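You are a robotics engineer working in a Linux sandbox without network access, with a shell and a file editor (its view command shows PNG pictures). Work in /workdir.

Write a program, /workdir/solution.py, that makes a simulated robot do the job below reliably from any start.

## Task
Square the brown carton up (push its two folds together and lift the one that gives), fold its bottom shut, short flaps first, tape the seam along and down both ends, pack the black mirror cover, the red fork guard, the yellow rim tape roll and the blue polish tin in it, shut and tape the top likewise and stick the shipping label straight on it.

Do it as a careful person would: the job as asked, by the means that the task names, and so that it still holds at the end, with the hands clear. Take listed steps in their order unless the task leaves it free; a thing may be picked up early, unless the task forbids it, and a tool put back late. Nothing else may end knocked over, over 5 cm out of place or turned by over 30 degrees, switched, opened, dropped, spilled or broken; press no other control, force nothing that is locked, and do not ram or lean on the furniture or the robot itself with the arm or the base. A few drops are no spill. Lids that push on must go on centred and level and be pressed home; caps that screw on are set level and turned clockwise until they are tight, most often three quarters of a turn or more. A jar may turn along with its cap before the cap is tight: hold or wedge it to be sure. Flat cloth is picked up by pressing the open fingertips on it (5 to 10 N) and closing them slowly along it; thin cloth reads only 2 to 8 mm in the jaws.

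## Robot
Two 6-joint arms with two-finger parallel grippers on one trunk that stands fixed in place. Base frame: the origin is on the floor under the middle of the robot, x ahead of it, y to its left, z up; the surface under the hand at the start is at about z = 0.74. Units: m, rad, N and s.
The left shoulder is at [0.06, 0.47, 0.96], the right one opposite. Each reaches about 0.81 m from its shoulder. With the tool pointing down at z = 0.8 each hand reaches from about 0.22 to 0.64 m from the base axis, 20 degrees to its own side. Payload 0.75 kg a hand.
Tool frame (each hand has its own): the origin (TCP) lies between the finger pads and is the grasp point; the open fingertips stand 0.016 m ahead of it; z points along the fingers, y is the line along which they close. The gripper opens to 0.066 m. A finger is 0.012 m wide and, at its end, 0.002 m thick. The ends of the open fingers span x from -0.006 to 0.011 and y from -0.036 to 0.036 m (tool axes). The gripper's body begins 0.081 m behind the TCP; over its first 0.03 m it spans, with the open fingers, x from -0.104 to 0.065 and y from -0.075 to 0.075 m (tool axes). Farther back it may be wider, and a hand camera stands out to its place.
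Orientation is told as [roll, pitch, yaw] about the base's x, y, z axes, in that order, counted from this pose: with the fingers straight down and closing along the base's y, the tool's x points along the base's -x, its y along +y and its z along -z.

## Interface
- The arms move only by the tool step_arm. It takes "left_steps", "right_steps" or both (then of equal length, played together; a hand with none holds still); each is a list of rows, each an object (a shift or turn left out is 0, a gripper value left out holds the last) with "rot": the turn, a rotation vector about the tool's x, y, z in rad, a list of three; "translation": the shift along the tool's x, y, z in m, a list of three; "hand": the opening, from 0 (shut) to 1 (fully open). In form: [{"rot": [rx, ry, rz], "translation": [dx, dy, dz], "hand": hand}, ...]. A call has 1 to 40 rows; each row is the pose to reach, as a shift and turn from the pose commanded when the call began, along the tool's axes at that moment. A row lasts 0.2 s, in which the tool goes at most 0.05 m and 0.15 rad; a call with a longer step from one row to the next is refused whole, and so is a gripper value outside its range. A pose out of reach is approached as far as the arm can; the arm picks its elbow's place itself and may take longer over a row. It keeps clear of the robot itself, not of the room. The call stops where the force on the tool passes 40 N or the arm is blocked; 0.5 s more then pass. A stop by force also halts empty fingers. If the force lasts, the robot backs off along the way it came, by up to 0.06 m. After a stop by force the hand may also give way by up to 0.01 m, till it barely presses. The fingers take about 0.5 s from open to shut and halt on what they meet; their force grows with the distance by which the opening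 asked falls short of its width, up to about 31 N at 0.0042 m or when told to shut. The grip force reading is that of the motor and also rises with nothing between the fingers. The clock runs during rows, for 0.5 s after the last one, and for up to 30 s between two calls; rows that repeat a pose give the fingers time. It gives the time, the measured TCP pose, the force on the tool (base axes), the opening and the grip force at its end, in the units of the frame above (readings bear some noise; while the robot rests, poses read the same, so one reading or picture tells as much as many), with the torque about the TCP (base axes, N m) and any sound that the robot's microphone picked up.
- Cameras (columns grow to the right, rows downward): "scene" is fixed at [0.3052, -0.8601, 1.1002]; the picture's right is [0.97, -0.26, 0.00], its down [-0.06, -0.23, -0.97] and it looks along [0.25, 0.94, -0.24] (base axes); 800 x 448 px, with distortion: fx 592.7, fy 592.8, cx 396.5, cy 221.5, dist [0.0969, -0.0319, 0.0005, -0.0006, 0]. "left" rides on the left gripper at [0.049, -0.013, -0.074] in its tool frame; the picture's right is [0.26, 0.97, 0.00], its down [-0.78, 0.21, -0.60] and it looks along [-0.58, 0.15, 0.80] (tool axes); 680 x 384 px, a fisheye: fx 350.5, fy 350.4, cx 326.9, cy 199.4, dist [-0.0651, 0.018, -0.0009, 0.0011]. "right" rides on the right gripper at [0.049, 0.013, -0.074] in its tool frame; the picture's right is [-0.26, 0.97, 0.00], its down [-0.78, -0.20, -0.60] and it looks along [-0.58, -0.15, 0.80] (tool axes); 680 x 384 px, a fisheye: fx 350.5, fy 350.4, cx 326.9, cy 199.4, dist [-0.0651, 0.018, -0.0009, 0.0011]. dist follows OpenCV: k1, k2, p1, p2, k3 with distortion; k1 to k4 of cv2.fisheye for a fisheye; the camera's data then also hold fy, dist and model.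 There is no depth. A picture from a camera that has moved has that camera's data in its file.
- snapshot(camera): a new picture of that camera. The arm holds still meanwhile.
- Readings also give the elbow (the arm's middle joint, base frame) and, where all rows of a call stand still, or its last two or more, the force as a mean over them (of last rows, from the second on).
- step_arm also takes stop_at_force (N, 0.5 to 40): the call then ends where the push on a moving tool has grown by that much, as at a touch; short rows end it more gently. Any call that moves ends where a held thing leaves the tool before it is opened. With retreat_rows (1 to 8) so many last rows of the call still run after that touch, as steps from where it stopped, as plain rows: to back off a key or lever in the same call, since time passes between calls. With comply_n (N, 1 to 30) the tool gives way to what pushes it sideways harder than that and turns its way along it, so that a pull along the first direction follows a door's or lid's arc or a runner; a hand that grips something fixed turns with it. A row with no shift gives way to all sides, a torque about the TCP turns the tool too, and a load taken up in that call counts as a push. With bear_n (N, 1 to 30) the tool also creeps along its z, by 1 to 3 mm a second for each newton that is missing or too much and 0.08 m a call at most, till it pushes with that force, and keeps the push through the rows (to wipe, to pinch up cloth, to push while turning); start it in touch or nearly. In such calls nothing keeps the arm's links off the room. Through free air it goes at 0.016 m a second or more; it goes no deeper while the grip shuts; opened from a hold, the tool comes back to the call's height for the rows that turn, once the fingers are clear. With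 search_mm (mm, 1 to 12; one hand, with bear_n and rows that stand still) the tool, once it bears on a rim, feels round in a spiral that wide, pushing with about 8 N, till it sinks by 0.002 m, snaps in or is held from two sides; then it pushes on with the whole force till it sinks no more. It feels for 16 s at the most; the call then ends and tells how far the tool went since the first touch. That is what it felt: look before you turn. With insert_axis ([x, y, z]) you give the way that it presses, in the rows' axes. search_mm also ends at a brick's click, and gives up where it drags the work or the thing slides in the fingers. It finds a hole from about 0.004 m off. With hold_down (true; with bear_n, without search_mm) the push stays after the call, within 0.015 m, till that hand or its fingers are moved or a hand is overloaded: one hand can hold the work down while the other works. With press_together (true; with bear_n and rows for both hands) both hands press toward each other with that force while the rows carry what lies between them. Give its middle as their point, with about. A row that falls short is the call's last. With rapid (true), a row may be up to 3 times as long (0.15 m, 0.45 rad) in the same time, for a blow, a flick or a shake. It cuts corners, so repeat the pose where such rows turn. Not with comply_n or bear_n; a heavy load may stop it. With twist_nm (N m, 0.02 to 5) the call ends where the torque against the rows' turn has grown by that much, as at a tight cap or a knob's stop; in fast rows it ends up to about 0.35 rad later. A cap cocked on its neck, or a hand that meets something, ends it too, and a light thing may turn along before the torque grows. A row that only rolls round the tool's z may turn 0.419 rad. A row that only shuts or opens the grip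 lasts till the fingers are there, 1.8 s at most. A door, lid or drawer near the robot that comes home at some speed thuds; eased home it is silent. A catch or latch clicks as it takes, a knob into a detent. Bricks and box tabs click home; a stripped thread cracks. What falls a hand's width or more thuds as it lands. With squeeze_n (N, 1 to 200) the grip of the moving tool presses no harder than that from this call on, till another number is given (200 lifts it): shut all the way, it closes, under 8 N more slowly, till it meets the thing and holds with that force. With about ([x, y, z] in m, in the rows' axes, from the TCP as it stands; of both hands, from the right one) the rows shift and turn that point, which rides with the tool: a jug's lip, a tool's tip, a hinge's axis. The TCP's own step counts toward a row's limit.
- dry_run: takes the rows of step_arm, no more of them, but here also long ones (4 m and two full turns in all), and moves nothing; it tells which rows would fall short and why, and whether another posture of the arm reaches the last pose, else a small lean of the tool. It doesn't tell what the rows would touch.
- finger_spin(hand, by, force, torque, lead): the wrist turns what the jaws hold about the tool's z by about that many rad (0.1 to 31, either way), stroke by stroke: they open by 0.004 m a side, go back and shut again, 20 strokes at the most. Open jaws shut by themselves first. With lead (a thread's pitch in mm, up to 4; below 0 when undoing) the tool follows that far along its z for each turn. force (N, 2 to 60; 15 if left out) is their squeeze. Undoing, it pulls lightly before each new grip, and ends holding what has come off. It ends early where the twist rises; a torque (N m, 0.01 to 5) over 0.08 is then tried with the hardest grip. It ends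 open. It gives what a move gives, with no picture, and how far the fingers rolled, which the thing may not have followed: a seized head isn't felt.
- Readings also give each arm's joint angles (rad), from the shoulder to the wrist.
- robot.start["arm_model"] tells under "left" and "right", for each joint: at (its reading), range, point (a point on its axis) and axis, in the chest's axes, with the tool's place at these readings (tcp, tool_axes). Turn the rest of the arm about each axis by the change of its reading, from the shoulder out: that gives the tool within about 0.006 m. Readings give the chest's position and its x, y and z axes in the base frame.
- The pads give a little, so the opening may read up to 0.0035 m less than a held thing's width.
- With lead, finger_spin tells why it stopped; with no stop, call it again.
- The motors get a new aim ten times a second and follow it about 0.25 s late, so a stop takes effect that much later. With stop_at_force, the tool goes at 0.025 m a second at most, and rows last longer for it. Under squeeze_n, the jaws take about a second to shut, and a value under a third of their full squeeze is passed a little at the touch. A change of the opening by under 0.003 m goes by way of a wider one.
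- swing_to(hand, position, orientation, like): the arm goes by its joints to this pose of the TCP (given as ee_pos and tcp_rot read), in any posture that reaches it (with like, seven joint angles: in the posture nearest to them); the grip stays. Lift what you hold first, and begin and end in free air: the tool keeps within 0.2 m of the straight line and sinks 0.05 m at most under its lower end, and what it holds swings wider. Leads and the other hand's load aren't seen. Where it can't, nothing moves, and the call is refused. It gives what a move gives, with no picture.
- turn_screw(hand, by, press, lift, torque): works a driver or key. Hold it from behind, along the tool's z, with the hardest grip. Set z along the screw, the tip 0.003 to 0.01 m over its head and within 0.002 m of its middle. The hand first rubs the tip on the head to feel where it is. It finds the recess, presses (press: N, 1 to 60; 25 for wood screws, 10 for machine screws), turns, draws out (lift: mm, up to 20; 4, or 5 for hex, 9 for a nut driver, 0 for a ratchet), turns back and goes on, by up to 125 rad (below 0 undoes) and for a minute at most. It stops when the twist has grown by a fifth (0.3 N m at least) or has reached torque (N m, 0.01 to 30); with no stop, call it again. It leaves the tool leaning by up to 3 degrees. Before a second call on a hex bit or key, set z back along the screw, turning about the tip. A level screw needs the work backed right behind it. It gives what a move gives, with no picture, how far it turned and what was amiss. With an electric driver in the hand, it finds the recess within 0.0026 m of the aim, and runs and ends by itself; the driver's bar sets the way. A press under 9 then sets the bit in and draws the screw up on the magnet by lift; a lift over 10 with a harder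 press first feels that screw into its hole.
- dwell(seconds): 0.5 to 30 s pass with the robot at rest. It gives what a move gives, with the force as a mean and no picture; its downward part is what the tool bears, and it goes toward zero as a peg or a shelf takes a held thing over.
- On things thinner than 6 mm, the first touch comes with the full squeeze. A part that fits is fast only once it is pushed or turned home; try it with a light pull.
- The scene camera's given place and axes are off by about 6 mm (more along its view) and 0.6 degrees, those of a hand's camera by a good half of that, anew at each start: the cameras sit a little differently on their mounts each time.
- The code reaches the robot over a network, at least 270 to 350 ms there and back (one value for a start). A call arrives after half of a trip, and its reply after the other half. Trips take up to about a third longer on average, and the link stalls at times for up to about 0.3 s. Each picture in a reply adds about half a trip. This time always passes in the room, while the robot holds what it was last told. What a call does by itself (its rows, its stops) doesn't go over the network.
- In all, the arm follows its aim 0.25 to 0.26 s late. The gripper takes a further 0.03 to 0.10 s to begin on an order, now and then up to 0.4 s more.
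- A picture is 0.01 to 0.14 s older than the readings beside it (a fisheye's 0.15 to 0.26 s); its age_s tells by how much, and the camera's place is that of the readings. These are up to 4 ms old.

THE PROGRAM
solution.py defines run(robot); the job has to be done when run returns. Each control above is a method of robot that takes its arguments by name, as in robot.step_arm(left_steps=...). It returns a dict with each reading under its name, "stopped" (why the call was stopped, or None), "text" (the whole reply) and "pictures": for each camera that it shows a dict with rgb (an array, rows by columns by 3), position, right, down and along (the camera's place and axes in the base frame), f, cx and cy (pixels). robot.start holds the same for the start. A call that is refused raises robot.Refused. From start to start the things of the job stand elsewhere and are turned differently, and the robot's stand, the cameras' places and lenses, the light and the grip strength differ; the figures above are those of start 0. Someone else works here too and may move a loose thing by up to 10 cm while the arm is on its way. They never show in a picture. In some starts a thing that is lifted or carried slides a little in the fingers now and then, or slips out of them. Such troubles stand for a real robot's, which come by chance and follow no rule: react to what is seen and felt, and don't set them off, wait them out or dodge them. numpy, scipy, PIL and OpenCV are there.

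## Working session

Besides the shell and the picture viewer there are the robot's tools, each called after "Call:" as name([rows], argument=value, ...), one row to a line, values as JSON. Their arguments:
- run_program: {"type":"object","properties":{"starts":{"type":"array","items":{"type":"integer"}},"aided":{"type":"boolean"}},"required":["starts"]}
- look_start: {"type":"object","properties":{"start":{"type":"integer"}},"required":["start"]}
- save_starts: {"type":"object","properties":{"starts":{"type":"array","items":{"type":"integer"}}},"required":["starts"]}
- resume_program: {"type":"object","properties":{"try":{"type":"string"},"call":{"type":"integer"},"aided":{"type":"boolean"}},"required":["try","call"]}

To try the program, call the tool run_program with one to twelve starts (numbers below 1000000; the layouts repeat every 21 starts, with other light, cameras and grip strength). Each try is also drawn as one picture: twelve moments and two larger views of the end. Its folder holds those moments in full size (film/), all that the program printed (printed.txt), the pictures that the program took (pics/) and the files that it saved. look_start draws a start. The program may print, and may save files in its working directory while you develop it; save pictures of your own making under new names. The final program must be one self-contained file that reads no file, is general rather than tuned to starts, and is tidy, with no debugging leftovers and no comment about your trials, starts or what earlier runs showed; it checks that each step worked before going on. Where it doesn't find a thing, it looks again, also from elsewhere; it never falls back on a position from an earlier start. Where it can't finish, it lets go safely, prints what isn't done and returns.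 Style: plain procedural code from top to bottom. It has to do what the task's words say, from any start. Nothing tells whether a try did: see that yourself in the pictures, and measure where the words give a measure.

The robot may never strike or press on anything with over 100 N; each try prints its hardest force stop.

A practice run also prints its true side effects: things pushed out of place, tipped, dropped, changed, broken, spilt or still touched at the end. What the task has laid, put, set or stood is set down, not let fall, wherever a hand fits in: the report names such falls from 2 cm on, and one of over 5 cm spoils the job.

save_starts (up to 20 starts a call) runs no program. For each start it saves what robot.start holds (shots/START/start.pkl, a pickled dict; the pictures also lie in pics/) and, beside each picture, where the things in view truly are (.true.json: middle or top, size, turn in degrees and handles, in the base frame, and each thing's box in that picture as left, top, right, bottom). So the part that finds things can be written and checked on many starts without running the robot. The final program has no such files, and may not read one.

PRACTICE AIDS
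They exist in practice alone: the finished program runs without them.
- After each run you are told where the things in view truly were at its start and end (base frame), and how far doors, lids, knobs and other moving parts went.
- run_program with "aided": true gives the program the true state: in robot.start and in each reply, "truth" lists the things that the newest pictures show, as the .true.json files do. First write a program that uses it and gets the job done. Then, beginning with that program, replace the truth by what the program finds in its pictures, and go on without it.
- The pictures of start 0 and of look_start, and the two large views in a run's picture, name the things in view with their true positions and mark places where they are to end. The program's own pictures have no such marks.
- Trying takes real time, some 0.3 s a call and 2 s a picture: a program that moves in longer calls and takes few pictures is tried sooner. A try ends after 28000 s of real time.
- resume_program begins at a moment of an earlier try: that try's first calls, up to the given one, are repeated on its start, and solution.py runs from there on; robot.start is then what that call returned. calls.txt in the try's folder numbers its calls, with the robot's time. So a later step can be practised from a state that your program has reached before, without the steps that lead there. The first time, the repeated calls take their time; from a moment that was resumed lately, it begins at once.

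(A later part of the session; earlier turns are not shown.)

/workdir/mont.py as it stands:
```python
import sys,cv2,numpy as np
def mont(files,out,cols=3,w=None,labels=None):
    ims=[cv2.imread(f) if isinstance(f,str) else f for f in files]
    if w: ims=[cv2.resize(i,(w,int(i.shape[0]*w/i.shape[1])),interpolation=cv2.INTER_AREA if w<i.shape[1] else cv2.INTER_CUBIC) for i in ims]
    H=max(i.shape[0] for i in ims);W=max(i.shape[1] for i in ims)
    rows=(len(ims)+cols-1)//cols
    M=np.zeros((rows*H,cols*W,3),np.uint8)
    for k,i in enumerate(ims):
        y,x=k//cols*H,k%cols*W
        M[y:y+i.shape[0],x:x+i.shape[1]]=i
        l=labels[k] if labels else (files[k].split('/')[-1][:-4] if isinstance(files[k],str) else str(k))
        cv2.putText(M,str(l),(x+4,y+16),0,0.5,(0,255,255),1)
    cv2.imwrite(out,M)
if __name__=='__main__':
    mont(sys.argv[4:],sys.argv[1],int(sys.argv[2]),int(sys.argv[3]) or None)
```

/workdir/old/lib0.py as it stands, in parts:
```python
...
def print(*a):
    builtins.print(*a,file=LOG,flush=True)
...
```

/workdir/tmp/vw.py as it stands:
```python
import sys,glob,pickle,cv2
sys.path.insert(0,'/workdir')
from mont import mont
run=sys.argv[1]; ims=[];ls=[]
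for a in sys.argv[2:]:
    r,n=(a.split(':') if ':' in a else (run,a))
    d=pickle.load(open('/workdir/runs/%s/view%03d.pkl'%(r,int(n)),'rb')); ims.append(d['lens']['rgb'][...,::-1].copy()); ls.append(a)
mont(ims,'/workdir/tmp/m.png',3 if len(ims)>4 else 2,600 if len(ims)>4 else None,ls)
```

```bash
cd /workdir && echo == 113; awk '/tape_seam/,0' runs/078_start113/log.txt | cut -c1-260 | head -50; echo == 121;  grep -n "!!\|~ #\|^>\|is_taped\|fold_\|push_folds" runs/078_start121/log.txt | grep -v "heard\|True R e\|True L e" | cut -c1-230
```

```text
== 113
> #154 t0 tape_seam
  > #154 t0 take_gun
    < #157 seek = gun([ 0.439 -0.341] a-6.5) | cover [0.343 0.343 0.755] y-13.0 t0, tin [0.481 0.355 0.754] y43.0 t0, guard [0.377 0.476 0.753] y-70.0 t0, gun [ 0.439 -0.335  0.769] y-5.0 t0, label [ 0.673 -0.221  0.815] y-116.0 t0, roll [0.591 0.287 0.75 ] y-
    < #160 still_there = True 
      #163 roller d-202 n-275 z-114 el42.1 tilt51.7 box[ 0.373 -0.022]/157
  < #165 take_gun = None 
  > #165 t394 lay_tape
   !! #166 ['stopped (right hand): the held thing left the tool; the commanded pose is now the measured one']
      ~ #174 True R e[ -2   6 -17] F[8 5 5]
      ~ #175 True R e[ 3  2 -8] F[4 2 4]
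  < #175 lay_tape = None 
      < #180 agreement = 0.891 
    < #180 fit_shape = [  0.372   0.003 147.77   -1.929  89.714  90.094  75.823  89.009] 
  < #180 find_standing = box([0.372 0.003] a147.8 sk-1.9 fl[90 90 76 89]) | BBF 53, BW 91, carton [0.41  0.073 0.866] y149.0 t90, FBF 53, LBF 90, LW 88, RBF 88, RTF 0, RW 88
    < #183 shows_tape = False 
  < #183 is_taped = False 
  > #183 t0 take_gun
> #214 t0 let_go
< #219 let_go = None 
== 121
4:> #35 t65 square_up
15:  < #61 push_folds = 0 
31:> #95 t0 turn_to
36:> #107 t0 splay
41:> #125 t0 fold_flaps
43:  < #132 fold_short_flaps = True 
48:  < #149 fold_long_flaps = True 
52:< #156 fold_flaps = box([ 0.372 -0.025] a154.3 sk-2.1 fl[88 88 66 52]) 
53:> #156 t0 tape_seam
95:  < #207 is_taped = True 
97:> #207 t0 turn_over
103:> #223 t0 turn_to
105:> #223 t0 splay
110:> #241 t0 pack
133:> #308 t0 fold_flaps
134:  < #315 fold_short_flaps = True 
138:  < #332 fold_long_flaps = True 
142:< #339 fold_flaps = box([ 0.366 -0.031] a159.5 sk1.4 fl[82 88 55 51]) 
143:> #339 t0 tape_seam
165:   !! #363 ['left hand out of reach, approached as far as the arm can: row 7 (row 7: joint 6 at its end (1 is at the shoulder); short by 0.009 m and 0.087 rad)']
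166:      ~ #363 False L e[0 0 0] F[ 2 -5 -2]
167:   !! #364 ['left hand out of reach, approached as far as the arm can: row 1 (row 1: joint 6 at its end (1 is at the shoulder); short by 0.014 m and 0.087 rad)']
168:      ~ #364 False L e[0 0 0] F[ 3 -3 -2]
177:   !! #370 ['left hand out of reach, approached as far as the arm can: row 1 (row 1: joint 6 at its end (1 is at the shoulder); short by 0.014 m and 0.122 rad)']
178:      ~ #370 False L e[0 0 0] F[ 2 -2  0]
183:   !! #374 ['stopped in row 14 (right hand): the force on the tool passed its limit at 48 N (the readings are from after the stop); the commanded pose is now the measured one']
184:      ~ #374 False R e[0 0 0] F[0 1 2]
191:  < #384 is_taped = False 
195:   !! #391 ['stopped in row 6 (right hand): the force on the tool passed its limit at 56 N (the readings are from after the stop); the commanded pose is now the measured one']
196:      ~ #391 False R e[0 0 0] F[-2  0  4]
197:   !! #393 ['stopped in row 4 (right hand): the force on the tool passed its limit at 51 N (the readings are from after the stop); the commanded pose is now the measured one']
198:      ~ #393 False R e[0 0 0] F[-1  0  4]
199:   !! #394 ['right hand out of reach, approached as far as the arm can: row 2 (row 2: joint 6 at its end (1 is at the shoulder); short by 0.012 m and 0.052 rad)', 'stopped in row 3 (right hand): the held thing left the tool; t
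200:        ~ #394 False R e[0 0 0] F[0 0 1]
201:   !! #396 ['right hand out of reach, approached as far as the arm can: row 3 (row 3: joint 6 at its end (1 is at the shoulder); short by 0.015 m and 0.07 rad)']
202:        ~ #396 False R e[0 0 0] F[ 0  0 -4]
220:  < #430 is_taped = False 
239:  < #462 is_taped = False 
243:   !! #469 ['stopped in row 6 (right hand): the force on the tool passed its limit at 40 N (the readings are from after the stop); the commanded pose is now the measured one']
244:      ~ #469 False R e[0 0 0] F[0 2 1]
245:   !! #471 ['stopped in row 4 (right hand): the force on the tool passed its limit at 44 N (the readings are from after the stop); the commanded pose is now the measured one']
246:      ~ #471 False R e[0 0 0] F[ 1  0 -3]
294:  < #529 is_taped = True 
296:> #529 t0 stick_label
320:   !! #566 ['stopped in row 1 (right hand): the force on the tool passed its limit at 40 N (the readings are from after the stop); the commanded pose is now the measured one']
322:   !! #569 ['right hand out of reach, approached as far as the arm can: row 17 (row 17: the arm would meet the other arm; short by 0.013 m and 0.0 rad)']
323:    ~ #569 False R e[0 0 0] F[ 2 -7 10]
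339:> #600 t0 let_go
```

```bash
cd /workdir && sed -n 160,190p runs/078_start113/calls.txt | tr '\n' ';'; ls runs/078_start113/view*.pkl | tail -14 | tr '\n' ' '; python3 tmp/vw.py 078_start113 186 189 192 195 198 201 >/dev/null; python3 - <<'E'
import pickle,glob
for f in sorted(glob.glob('runs/078_start113/view1[6-9]*.pkl')):
    d=pickle.load(open(f,'rb'))
    for t in d['truth']:
        if 'gun' in t['name']: print(f[-11:],{k:v for k,v in t.items() if k!='name'})
E
```

```text
160 380.6 s snapshot;161 382.8 s step_arm;162 386.9 s step_arm;163 391.1 s step_arm;164 392.7 s step_arm;165 394.3 s step_arm;166 395.5 s swing_to;167 396.9 s step_arm;168 399.1 s swing_to;169 400.7 s step_arm;170 401.9 s step_arm;171 404.6 s step_arm;172 410.0 s step_arm;173 412.5 s step_arm;174 414.8 s step_arm;175 417.2 s step_arm;176 419.4 s swing_to;177 421.1 s swing_to;178 423.0 s step_arm;179 423.4 s snapshot;180 423.9 s snapshot;181 425.8 s swing_to;182 427.4 s step_arm;183 427.7 s snapshot;184 429.6 s swing_to;185 431.1 s step_arm;186 431.4 s snapshot;187 432.9 s swing_to;188 434.4 s step_arm;189 434.7 s snapshot;190 436.5 s swing_to;runs/078_start113/view160.pkl runs/078_start113/view179.pkl runs/078_start113/view180.pkl runs/078_start113/view183.pkl runs/078_start113/view186.pkl runs/078_start113/view189.pkl runs/078_start113/view192.pkl runs/078_start113/view195.pkl runs/078_start113/view198.pkl runs/078_start113/view201.pkl runs/078_start113/view204.pkl runs/078_start113/view207.pkl runs/078_start113/view210.pkl runs/078_start113/view214.pkl view160.pkl {'centre': [0.439, -0.335, 0.769], 'size': [0.307, 0.125, 0.058], 'yaw': -5.0, 'tilt': 0, 'foot_top_z': [0.74, 0.798], 'handles': [[0.344, -0.344, 0.769]]}
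view179.pkl {'centre': [0.359, -0.234, 0.767], 'size': [0.307, 0.125, 0.058], 'yaw': 2.0, 'tilt': 176, 'foot_top_z': [0.726, 0.808], 'handles': [[0.265, -0.22, 0.761]]}
view180.pkl {'centre': [0.359, -0.234, 0.767], 'size': [0.307, 0.125, 0.058], 'yaw': 2.0, 'tilt': 176, 'foot_top_z': [0.726, 0.808], 'handles': [[0.265, -0.22, 0.761]]}
view186.pkl {'centre': [0.359, -0.234, 0.767], 'size': [0.307, 0.125, 0.058], 'yaw': 2.0, 'tilt': 176, 'foot_top_z': [0.726, 0.808], 'handles': [[0.265, -0.22, 0.761]]}
view189.pkl {'centre': [0.359, -0.234, 0.767], 'size': [0.307, 0.125, 0.058], 'yaw': 2.0, 'tilt': 176, 'foot_top_z': [0.726, 0.808], 'handles': [[0.265, -0.22, 0.761]]}
view198.pkl {'centre': [0.359, -0.234, 0.767], 'size': [0.307, 0.125, 0.058], 'yaw': 2.0, 'tilt': 176, 'foot_top_z': [0.726, 0.808], 'handles': [[0.265, -0.22, 0.761]]}
```

View /workdir/tmp/m.png

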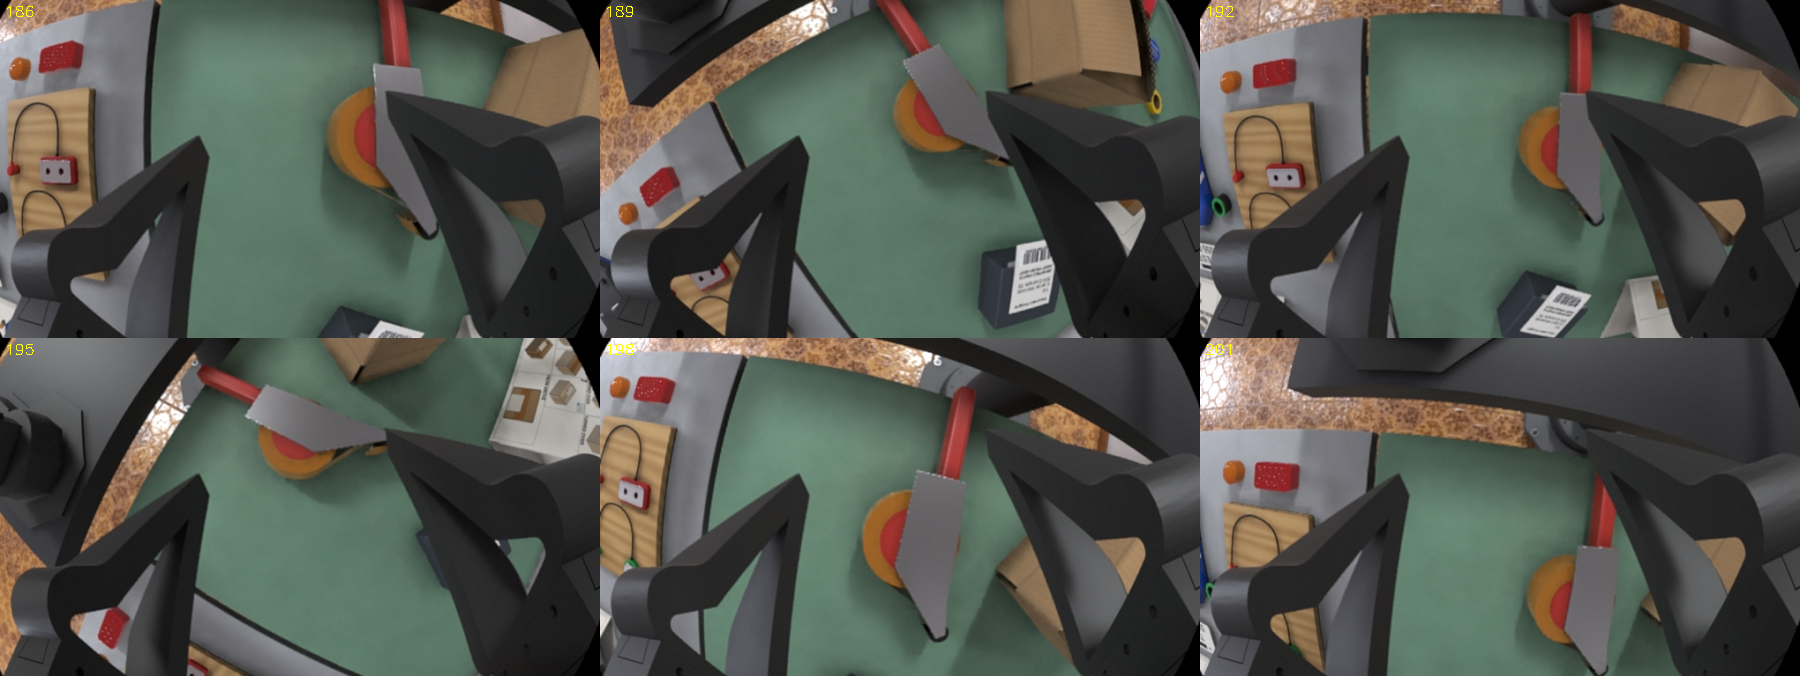

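```bash
cd /workdir; ls; wc -l src/*
```

```text
__pycache__
cals.py
col.py
dev.py
ed.py
ex_lib.py
exp.py
exp_flip.py
exp_pack.py
exp_put.py
exp_right.py
exp_splay.py
exp_sq.py
exp_tape1.py
exp_tape2.py
exp_topflaps.py
exp_whole.py
fl
lay.py
lg
mk
mm.py
mont.py
old
pics
runs
scan.py
shots
sm
solution.py
src
start0
tmp
trace.py
tv.py
  380 src/a_base.py
  290 src/b_vision.py
  326 src/c_find.py
  305 src/d_steps.py
  200 src/e_tape.py
  169 src/f_pack.py
   52 src/g_run.py
   86 src/z_dev.py
 1808 total
```

```bash
cd /workdir; cat src/a_base.py
```

```text
from itertools import combinations, product
from types import SimpleNamespace

import cv2
import numpy as np
from scipy.optimize import least_squares
from scipy.spatial.transform import Rotation

X, Y, Z = np.eye(3)
SIDE = {"left": 1, "right": -1}
TABLE, NEAR_EDGE = 0.74, 0.31            # the table's height, and how far out its near edge may lie
STAND_FRONT, STAND_TOP = 0.177, 0.833    # the plate that carries the arms and overhangs the table
LONG, SHORT = 0.105, 0.075               # half the carton's inner length and width
CARD, FLAP = 0.0035, 0.075               # the card's thickness and a flap's length
UPRIGHT, UPTURNED = 0.8425, 0.9165       # height of the carton's upper rim, on its bottom and on its open top flaps
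GUN_ROLL, GUN_ROLLER, GUN_HANDLE = np.array([[0.0345, 0.0095, 0], [0.1415, -0.049, 0], [-0.089, -0.018, 0]])    # x to its nose, z along its hub
GUN_WEIGHT = 3.7
CANT = 4                                 # degrees by which the gun leans against its seat in the hand while it pulls down an end
INSET = 0.018                            # how far from the middle of its folds the hands take the flat carton
HIDDEN = -4.0                            # brightness below which a pixel stands for something that is not in view
CELL = 0.005
MAP_X, MAP_Y = np.arange(0.05, 0.85, CELL), np.arange(-0.55, 0.7, CELL)
DOWN = np.diag([-1.0, 1.0, -1.0])        # tool axes with the fingers straight down
ROLLED = np.diag([-1.0, -1.0, 1.0])      # half a turn about the fingers
OPENING = 0.066
TIP, CAMERA_EDGE, BACK_EDGE = np.array([[0.0042, 0, 0.016], [0.0094, 0, 0.016], [-0.001, 0, 0.016]])    # the fingers' ends
HAND_BLOCKS = np.array([[[-0.012, -0.05, -0.04], [0.014, 0.05, 0.016]], [[-0.035, -0.075, -0.111], [0.035, 0.075, -0.04]],
                        [[0.035, -0.03, -0.1], [0.065, 0.03, -0.066]], [[-0.113, -0.025, -0.14], [-0.06, 0.025, -0.094]],
                        [[-0.035, -0.035, -0.23], [0.035, 0.035, -0.111]]])       # fingers, rail, camera, bracket, wrist
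JOINT_RANGE = np.array([[-3.0, 3.0], [-1.78, 1.19], [0.33, 3.07], [-3.0, 3.0], [-1.8, 2.16], [-3.0, 3.0]])
FRICTION = np.radians([0.25, 0.48, 0.47, 0.12, 0.11, 0.28])     # how far each joint trails its command
STIFFNESS = np.array([66.0, 220.0, 195.0, 45.0, 80.0, 8.0])     # N m per rad
SAG = np.array([0.0, 6.8, 6.0, 2.0, 2.0, 0.0])                  # N at the tool that each joint's servo does not carry

state = SimpleNamespace()


class Trouble(Exception):
    """A step that did not work and cannot be mended."""


# ---------------------------------------------------------------- geometry

def vec(*a):
    return np.array(a, float)


def unit(v):
    return np.asarray(v, float) / np.linalg.norm(v)


def turn(axis, degrees):
    return Rotation.from_rotvec(unit(axis) * np.radians(degrees)).as_matrix()


def rotvec(R):
    return Rotation.from_matrix(R).as_rotvec()


def from_rotvec(v):
    return Rotation.from_rotvec(v).as_matrix()


def heading(v):
    return np.degrees(np.arctan2(v[1], v[0]))


def level(degrees):
    return leaning(X, Y, degrees)


def leaning(a, b, degrees):
    """The direction a, leant toward b."""
    return a * np.cos(np.radians(degrees)) + b * np.sin(np.radians(degrees))


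def wrap(degrees, period=360):
    return (degrees + period / 2) % period - period / 2


def tool_axes(along, x):
    """Tool axes with the fingers along `along` and the camera's side toward `x`."""
    z = unit(along)
    y = unit(np.cross(z, x))
    return np.column_stack([np.cross(y, z), y, z])


def inward(out, slope, down=-Z):
    """Tool axes for a hand that comes from the side `out`, sloping down, with its camera underneath."""
    return tool_axes(leaning(-out, down, slope), leaning(down, out, slope))


def between(a, b, t):
    return a[0] + (b[0] - a[0]) * t, a[1] @ from_rotvec(rotvec(a[1].T @ b[1]) * t)


def placed(point, R, target):
    """The tool pose with axes R that has `point` (tool frame) at `target`."""
    return target - R @ point, R


def shifted(pose, by):
    return pose[0] + by, pose[1]


# ---------------------------------------------------------------- kinematics

def spin_z(a):
    return np.array([[np.cos(a), -np.sin(a), 0], [np.sin(a), np.cos(a), 0], [0, 0, 1]])


def spin_y(a):
    return np.array([[np.cos(a), 0, np.sin(a)], [0, 1, 0], [-np.sin(a), 0, np.cos(a)]])


def forward(hand, q):
    s = SIDE[hand]
    R = spin_z(-s * q[0]) @ spin_y(q[1])
    p = vec(0.06, 0.47 * s, 0.96) + R @ vec(0.0595, 0, 0.3)
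    R = R @ spin_y(q[2])
    p = p + 0.3 * R[:, 2]
    R = R @ spin_z(-s * q[3]) @ spin_y(q[4]) @ spin_z(-s * q[5])
    return p + 0.1997 * R[:, 2], R


def flipped(q):
    """The same pose with the wrist bent the other way."""
    return q * vec(1, 1, 1, 1, -1, 1) + vec(0, 0, 0, np.pi, 0, np.pi)


def inverse(hand, pose, near=None):
    """Joint angles for a pose (the arm stretched where it is too far), wrist posture nearest to `near`."""
    p, R = pose
    s = SIDE[hand]
    w = p - 0.1997 * R[:, 2] - vec(0.06, 0.47 * s, 0.96)
    waist, out = np.arctan2(w[1], w[0]), np.hypot(w[0], w[1])
    upper, crank = np.hypot(0.0595, 0.3), np.arctan2(0.0595, 0.3)
    bend = np.arccos(np.clip((w @ w - upper ** 2 - 0.09) / (0.6 * upper), -1, 1))
    shoulder = np.arctan2(out, w[2]) - np.arctan2(0.3 * np.sin(bend), upper + 0.3 * np.cos(bend)) - crank
    M = (spin_z(waist) @ spin_y(shoulder + bend + crank)).T @ R
    q = vec(-s * waist, shoulder, bend + crank, -s * np.arctan2(M[1, 2], M[0, 2]),
            np.arccos(np.clip(M[2, 2], -1, 1)), -s * np.arctan2(M[2, 1], -M[2, 0]))
    if near is None:
        return q
    options = [near + wrap(o - near, 2 * np.pi) for o in (q, flipped(q))]
    return min(options, key=lambda o: np.abs(o - near).sum())


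def strain(hand, q, push):
    """How far the command must lead each joint to carry the arm and to exert this force and torque."""
    p, R = forward(hand, q)
    moved = [forward(hand, q + 1e-5 * e) for e in np.eye(6)]
    levers = np.array([[*(a - p), *(B @ R.T)[[2, 0, 1], [1, 2, 0]]] for a, B in moved]) / 1e-5
    return (levers @ push + levers[:, 2] * SAG) / STIFFNESS


def firmest(hand, pose):
    """The largest multiple of a pose's force that the soft arm exerts before the robot takes it for blocked."""
    q = inverse(hand, pose[:2])
    return 0.045 / np.linalg.norm(forward(hand, q + strain(hand, q, wrench(pose[2])) - strain(hand, q, wrench()))[0] - pose[0])


def wrench(push=()):
    """A force, or a force and a torque, as six numbers."""
    return np.r_[push, np.zeros(6)][:6]


def joint_room(q):
    """How far the joints are from their ends; below 0 the pose is out of reach."""
    return min((q - JOINT_RANGE[:, 0]).min(), (JOINT_RANGE[:, 1] - q).min())


# ---------------------------------------------------------------- motion

def read_joints(hand):
    reply = state.reply
    pose = np.array(reply[hand + "_ee_pos"]), Rotation.from_euler("xyz", reply[hand + "_tcp_rot"]).as_matrix() @ DOWN
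    return inverse(hand, pose, np.delete(np.array(reply[hand + "_joint angles"]), 2))


def where(hand):
    """The true pose of a hand."""
    return forward(hand, read_joints(hand) + state.arm[hand].offset)


def aim(hand):
    """The true pose that a hand was last sent to."""
    return forward(hand, state.arm[hand].target)


def width(hand):
    return state.reply[hand + "_width"]


def holds(hand):
    """Whether the fingers, told to shut, have something thick between them."""
    return width(hand) > 0.012 and not state.arm[hand].lost


def lag(hand):
    """How far a hand is from where it was sent."""
    return np.linalg.norm(where(hand)[0] - aim(hand)[0])


def begin(robot):
    state.robot, state.reply, state.white, state.box = robot, robot.start, {}, None
    state.arm = {hand: SimpleNamespace(offset=np.zeros(6), mount=np.zeros(6), lost=False) for hand in SIDE}
    for hand in SIDE:
        take_stock(hand)


def take_stock(hand):
    """Take the place where the arm has come to rest as its aim and its command."""
    arm = state.arm[hand]
    arm.command = forward(hand, read_joints(hand))
    arm.target = read_joints(hand) + arm.offset
    arm.strain, arm.way, arm.push = np.zeros((3, 6))


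def lead(hand, pose, push, near=None):
    """The command that brings the soft joints to a true pose, pushing with a force there."""
    arm = state.arm[hand]
    q = inverse(hand, pose, near)
    bend = strain(hand, q, push)
    arm.way = np.clip(arm.way + (q + bend - arm.target - arm.strain) / np.radians(0.12), -1, 1)
    arm.target, arm.strain, arm.push = q, bend, push
    return q + bend - arm.offset + FRICTION * arm.way


def joint_path(hand, poses, near):
    """Joint angles along a list of poses, begun in the posture nearest to `near`."""
    path = [inverse(hand, poses[0][:2], near)]
    for a, b in zip(poses, poses[1:]):
        parts = 1 + int(np.linalg.norm(rotvec(a[1].T @ b[1])) / 0.2 + np.linalg.norm(b[0] - a[0]) / 0.06)
        for t in np.linspace(0, 1, parts + 1)[1:]:
            path.append(inverse(hand, between(a, b, t), path[-1]))
    return path


def room(hand, poses):
    """The least room that the joints have along a list of poses, and the posture to begin it in."""
    q = inverse(hand, poses[0][:2])
    paths = [joint_path(hand, poses, near) for near in (q, wrap(flipped(q), 2 * np.pi))]
    return max(((min(0.3, *map(joint_room, path)), path[0]) for path in paths), key=lambda found: found[0])


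def joint_way(hand, pose):
    """Poses that lead a hand to a pose by its joints, the wrist staying bent the same way."""
    now, q = state.arm[hand].target, inverse(hand, pose)
    q = q if now[4] > 0 else wrap(flipped(q), 2 * np.pi)
    return [forward(hand, on_way) for on_way in np.linspace(now, q, 2 + int(np.abs(q - now).max() / 0.2))[1:]]


def swing(hand, *poses):
    """Go by the joints through free air to the first pose, in a posture that suits the others. Tells whether the hand got there."""
    q = lead(hand, poses[0][:2], wrench(*poses[0][2:]), room(hand, poses)[1])
    state.arm[hand].command = p, R = forward(hand, q)
    try:
        state.reply = state.robot.swing_to(hand=hand, position=p.tolist(), like=np.insert(q, 2, 0.0).tolist(),
                                           orientation=Rotation.from_matrix(R @ DOWN).as_euler("xyz").tolist())
        if not state.reply["stopped"]:
            return True
    except state.robot.Refused:
        pass
    take_stock(hand)
    return False


def play(commands, grip, options):
    """Send commanded poses as rows. Returns False where the robot stopped short of them."""
    for first in range(0, len(next(iter(commands.values()))), 40):
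        steps = {}
        for hand, poses in commands.items():
            p0, R0 = state.arm[hand].command
            opening = {"hand": grip[hand]} if hand in grip else {}
            steps[hand + "_steps"] = [dict(rot=rotvec(R0.T @ R).tolist(), translation=(R0.T @ (p - p0)).tolist(), **opening)
                                      for p, R in poses[first:first + 40]]
            state.arm[hand].command = poses[first:first + 40][-1]
        state.reply = state.robot.step_arm(**steps, **options)
        for hand in commands:
            state.arm[hand].lost = "left the tool" in state.reply["text"] or state.arm[hand].lost and hand not in grip
        if state.reply["stopped"] or "out of reach" in state.reply["text"]:
            for hand in commands:
                take_stock(hand)
            return False
    return True


def go(ways, grip=None, pace=0.03, rest=0, **options):
    """Lead the hands side by side through lists of true poses, at `pace` metres a row.

    A pose may have a third member, the force with which the tool is to push there."""
    ways = {hand: [(*aim(hand), state.arm[hand].push)] + [(*pose[:2], wrench(*pose[2:])) for pose in way] for hand, way in ways.items()}
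    commands = {hand: [] for hand in ways}
    for k in range(1, len(next(iter(ways.values())))):
        legs = {hand: way[k - 1:k + 1] for hand, way in ways.items()}
        rows = max(max((np.linalg.norm(b[0] - a[0]) + 0.002 * np.linalg.norm((b[2] - a[2])[:3])) / pace,
                       np.linalg.norm(rotvec(a[1].T @ b[1])) / min(0.11, 6 * pace)) for a, b in legs.values())
        for t in np.linspace(0, 1, max(1, int(np.ceil(rows - 1e-6))) + 1)[1:]:
            steps = {hand: (commands[hand][-1] if commands[hand] else state.arm[hand].command,
                            forward(hand, lead(hand, between(a, b, t), a[2] + (b[2] - a[2]) * t, state.arm[hand].target)))
                     for hand, (a, b) in legs.items()}
            parts = 1 + int(max(max(np.linalg.norm(b[0] - a[0]) / 0.048, np.linalg.norm(rotvec(a[1].T @ b[1])) / 0.145)
                                for a, b in steps.values()))
            for hand, (a, b) in steps.items():
                commands[hand] += [between(a, b, (i + 1) / parts) for i in range(parts)]
    return play({hand: poses + poses[-1:] * rest for hand, poses in commands.items()}, grip or {}, options)


def move(hand, *poses, grip=None, **options):
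    return go({hand: list(poses)}, None if grip is None else {hand: grip}, **options)


def set_grip(hand, opening, **options):
    return play({hand: [state.arm[hand].command]}, {hand: opening}, options)


def both(pose, *stages, **options):
    """Lead both hands through pose(side, *stage) for each stage."""
    return go({hand: [pose(s, *stage) for stage in stages] for hand, s in SIDE.items()}, **options)


def hand_points(pose):
    return pose[0] + np.array([corner for low, high in HAND_BLOCKS for corner in product(*zip(low, high))]) @ pose[1].T


def arm_points(hand, q):
    """Points on a hand and along its forearm."""
    p, R = forward(hand, q)
    wrist, forearm = p - 0.1997 * R[:, 2], spin_z(-SIDE[hand] * q[0]) @ spin_y(q[1] + q[2]) @ Z
    return np.vstack([hand_points((p, R)), np.linspace(p, wrist, 6), np.linspace(wrist, wrist - 0.3 * forearm, 8)])


def headroom(pose):
    """How far a hand is above the things on the table, the robot's stand, the leaflet and the carton."""
    x, y, z = hand_points(pose).T
    top = np.maximum(np.where(x < 0.2, 0.85, 0.82), np.minimum(TABLE + 1.8 * (x - 0.6), 1.02) * (y > -0.13))
    if state.box:
        top = np.maximum(top, state.box.top * (np.hypot(x - state.box.at[0], y - state.box.at[1]) < 0.18))
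    return (z - top).min()


def way_out(hand, pose, share):
    """Poses that lead from a pose up into free air and a share of the way to the hand's own side."""
    above = shifted(pose, Z * max(0.0, 0.015 - headroom(pose[:2])))
    return [above, shifted(above, share * (vec(0.3, 0.42 * SIDE[hand], 1.1) - above[0]))]


def plan_travel(hand, poses):
    """Ways to leave the hand's place and to enter the first pose, with a swing between them, best first."""
    other = arm_points(*[(name, arm.target) for name, arm in state.arm.items() if name != hand][0])
    plans = []
    for out, back in ((0, 0), (0.2, 0.2), (0.5, 0), (0, 0.5), (0.5, 0.5), (1, 0.5), (0.5, 1), (1, 1)):
        leave, enter = way_out(hand, aim(hand), out), way_out(hand, poses[0], back)[::-1]
        path = joint_path(hand, [aim(hand)] + leave, state.arm[hand].target)
        spare, q = room(hand, enter + list(poses))
        swung = np.linspace(path[-1], q, 14)
        above = min(headroom(forward(hand, on_way)) for on_way in swung)
        apart = min(np.linalg.norm(arm_points(hand, on_way)[:, None] - other, axis=2).min() for on_way in swung)
        plans.append((min(above, 0) + min(apart - 0.085, 0) + min(spare, 0.03) / 4 + min(0.03, *map(joint_room, path)) / 4, leave, enter))
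    return [plan[1:] for plan in sorted(plans, key=lambda plan: -round(plan[0], 3))]


def travel(hand, *poses):
    """Bring a hand through free air to the first pose, in a posture that suits the others too."""
    for leave, enter in plan_travel(hand, poses):
        if np.linalg.norm(leave[1][0] - aim(hand)[0]) > 0.002:
            move(hand, *leave, pace=0.04)
        if swing(hand, *enter, *poses):
            return np.linalg.norm(enter[0][0] - poses[0][0]) < 0.002 or move(hand, enter[1], poses[0], pace=0.04)
    raise Trouble(f"the {hand} arm finds no way")


def travel_both(pose, *stages):
    for hand, s in SIDE.items():
        travel(hand, *[pose(s, *stage) for stage in stages])


def park(hand):
    travel(hand, (vec(0.3, 0.42 * SIDE[hand], 1.04), DOWN))
```

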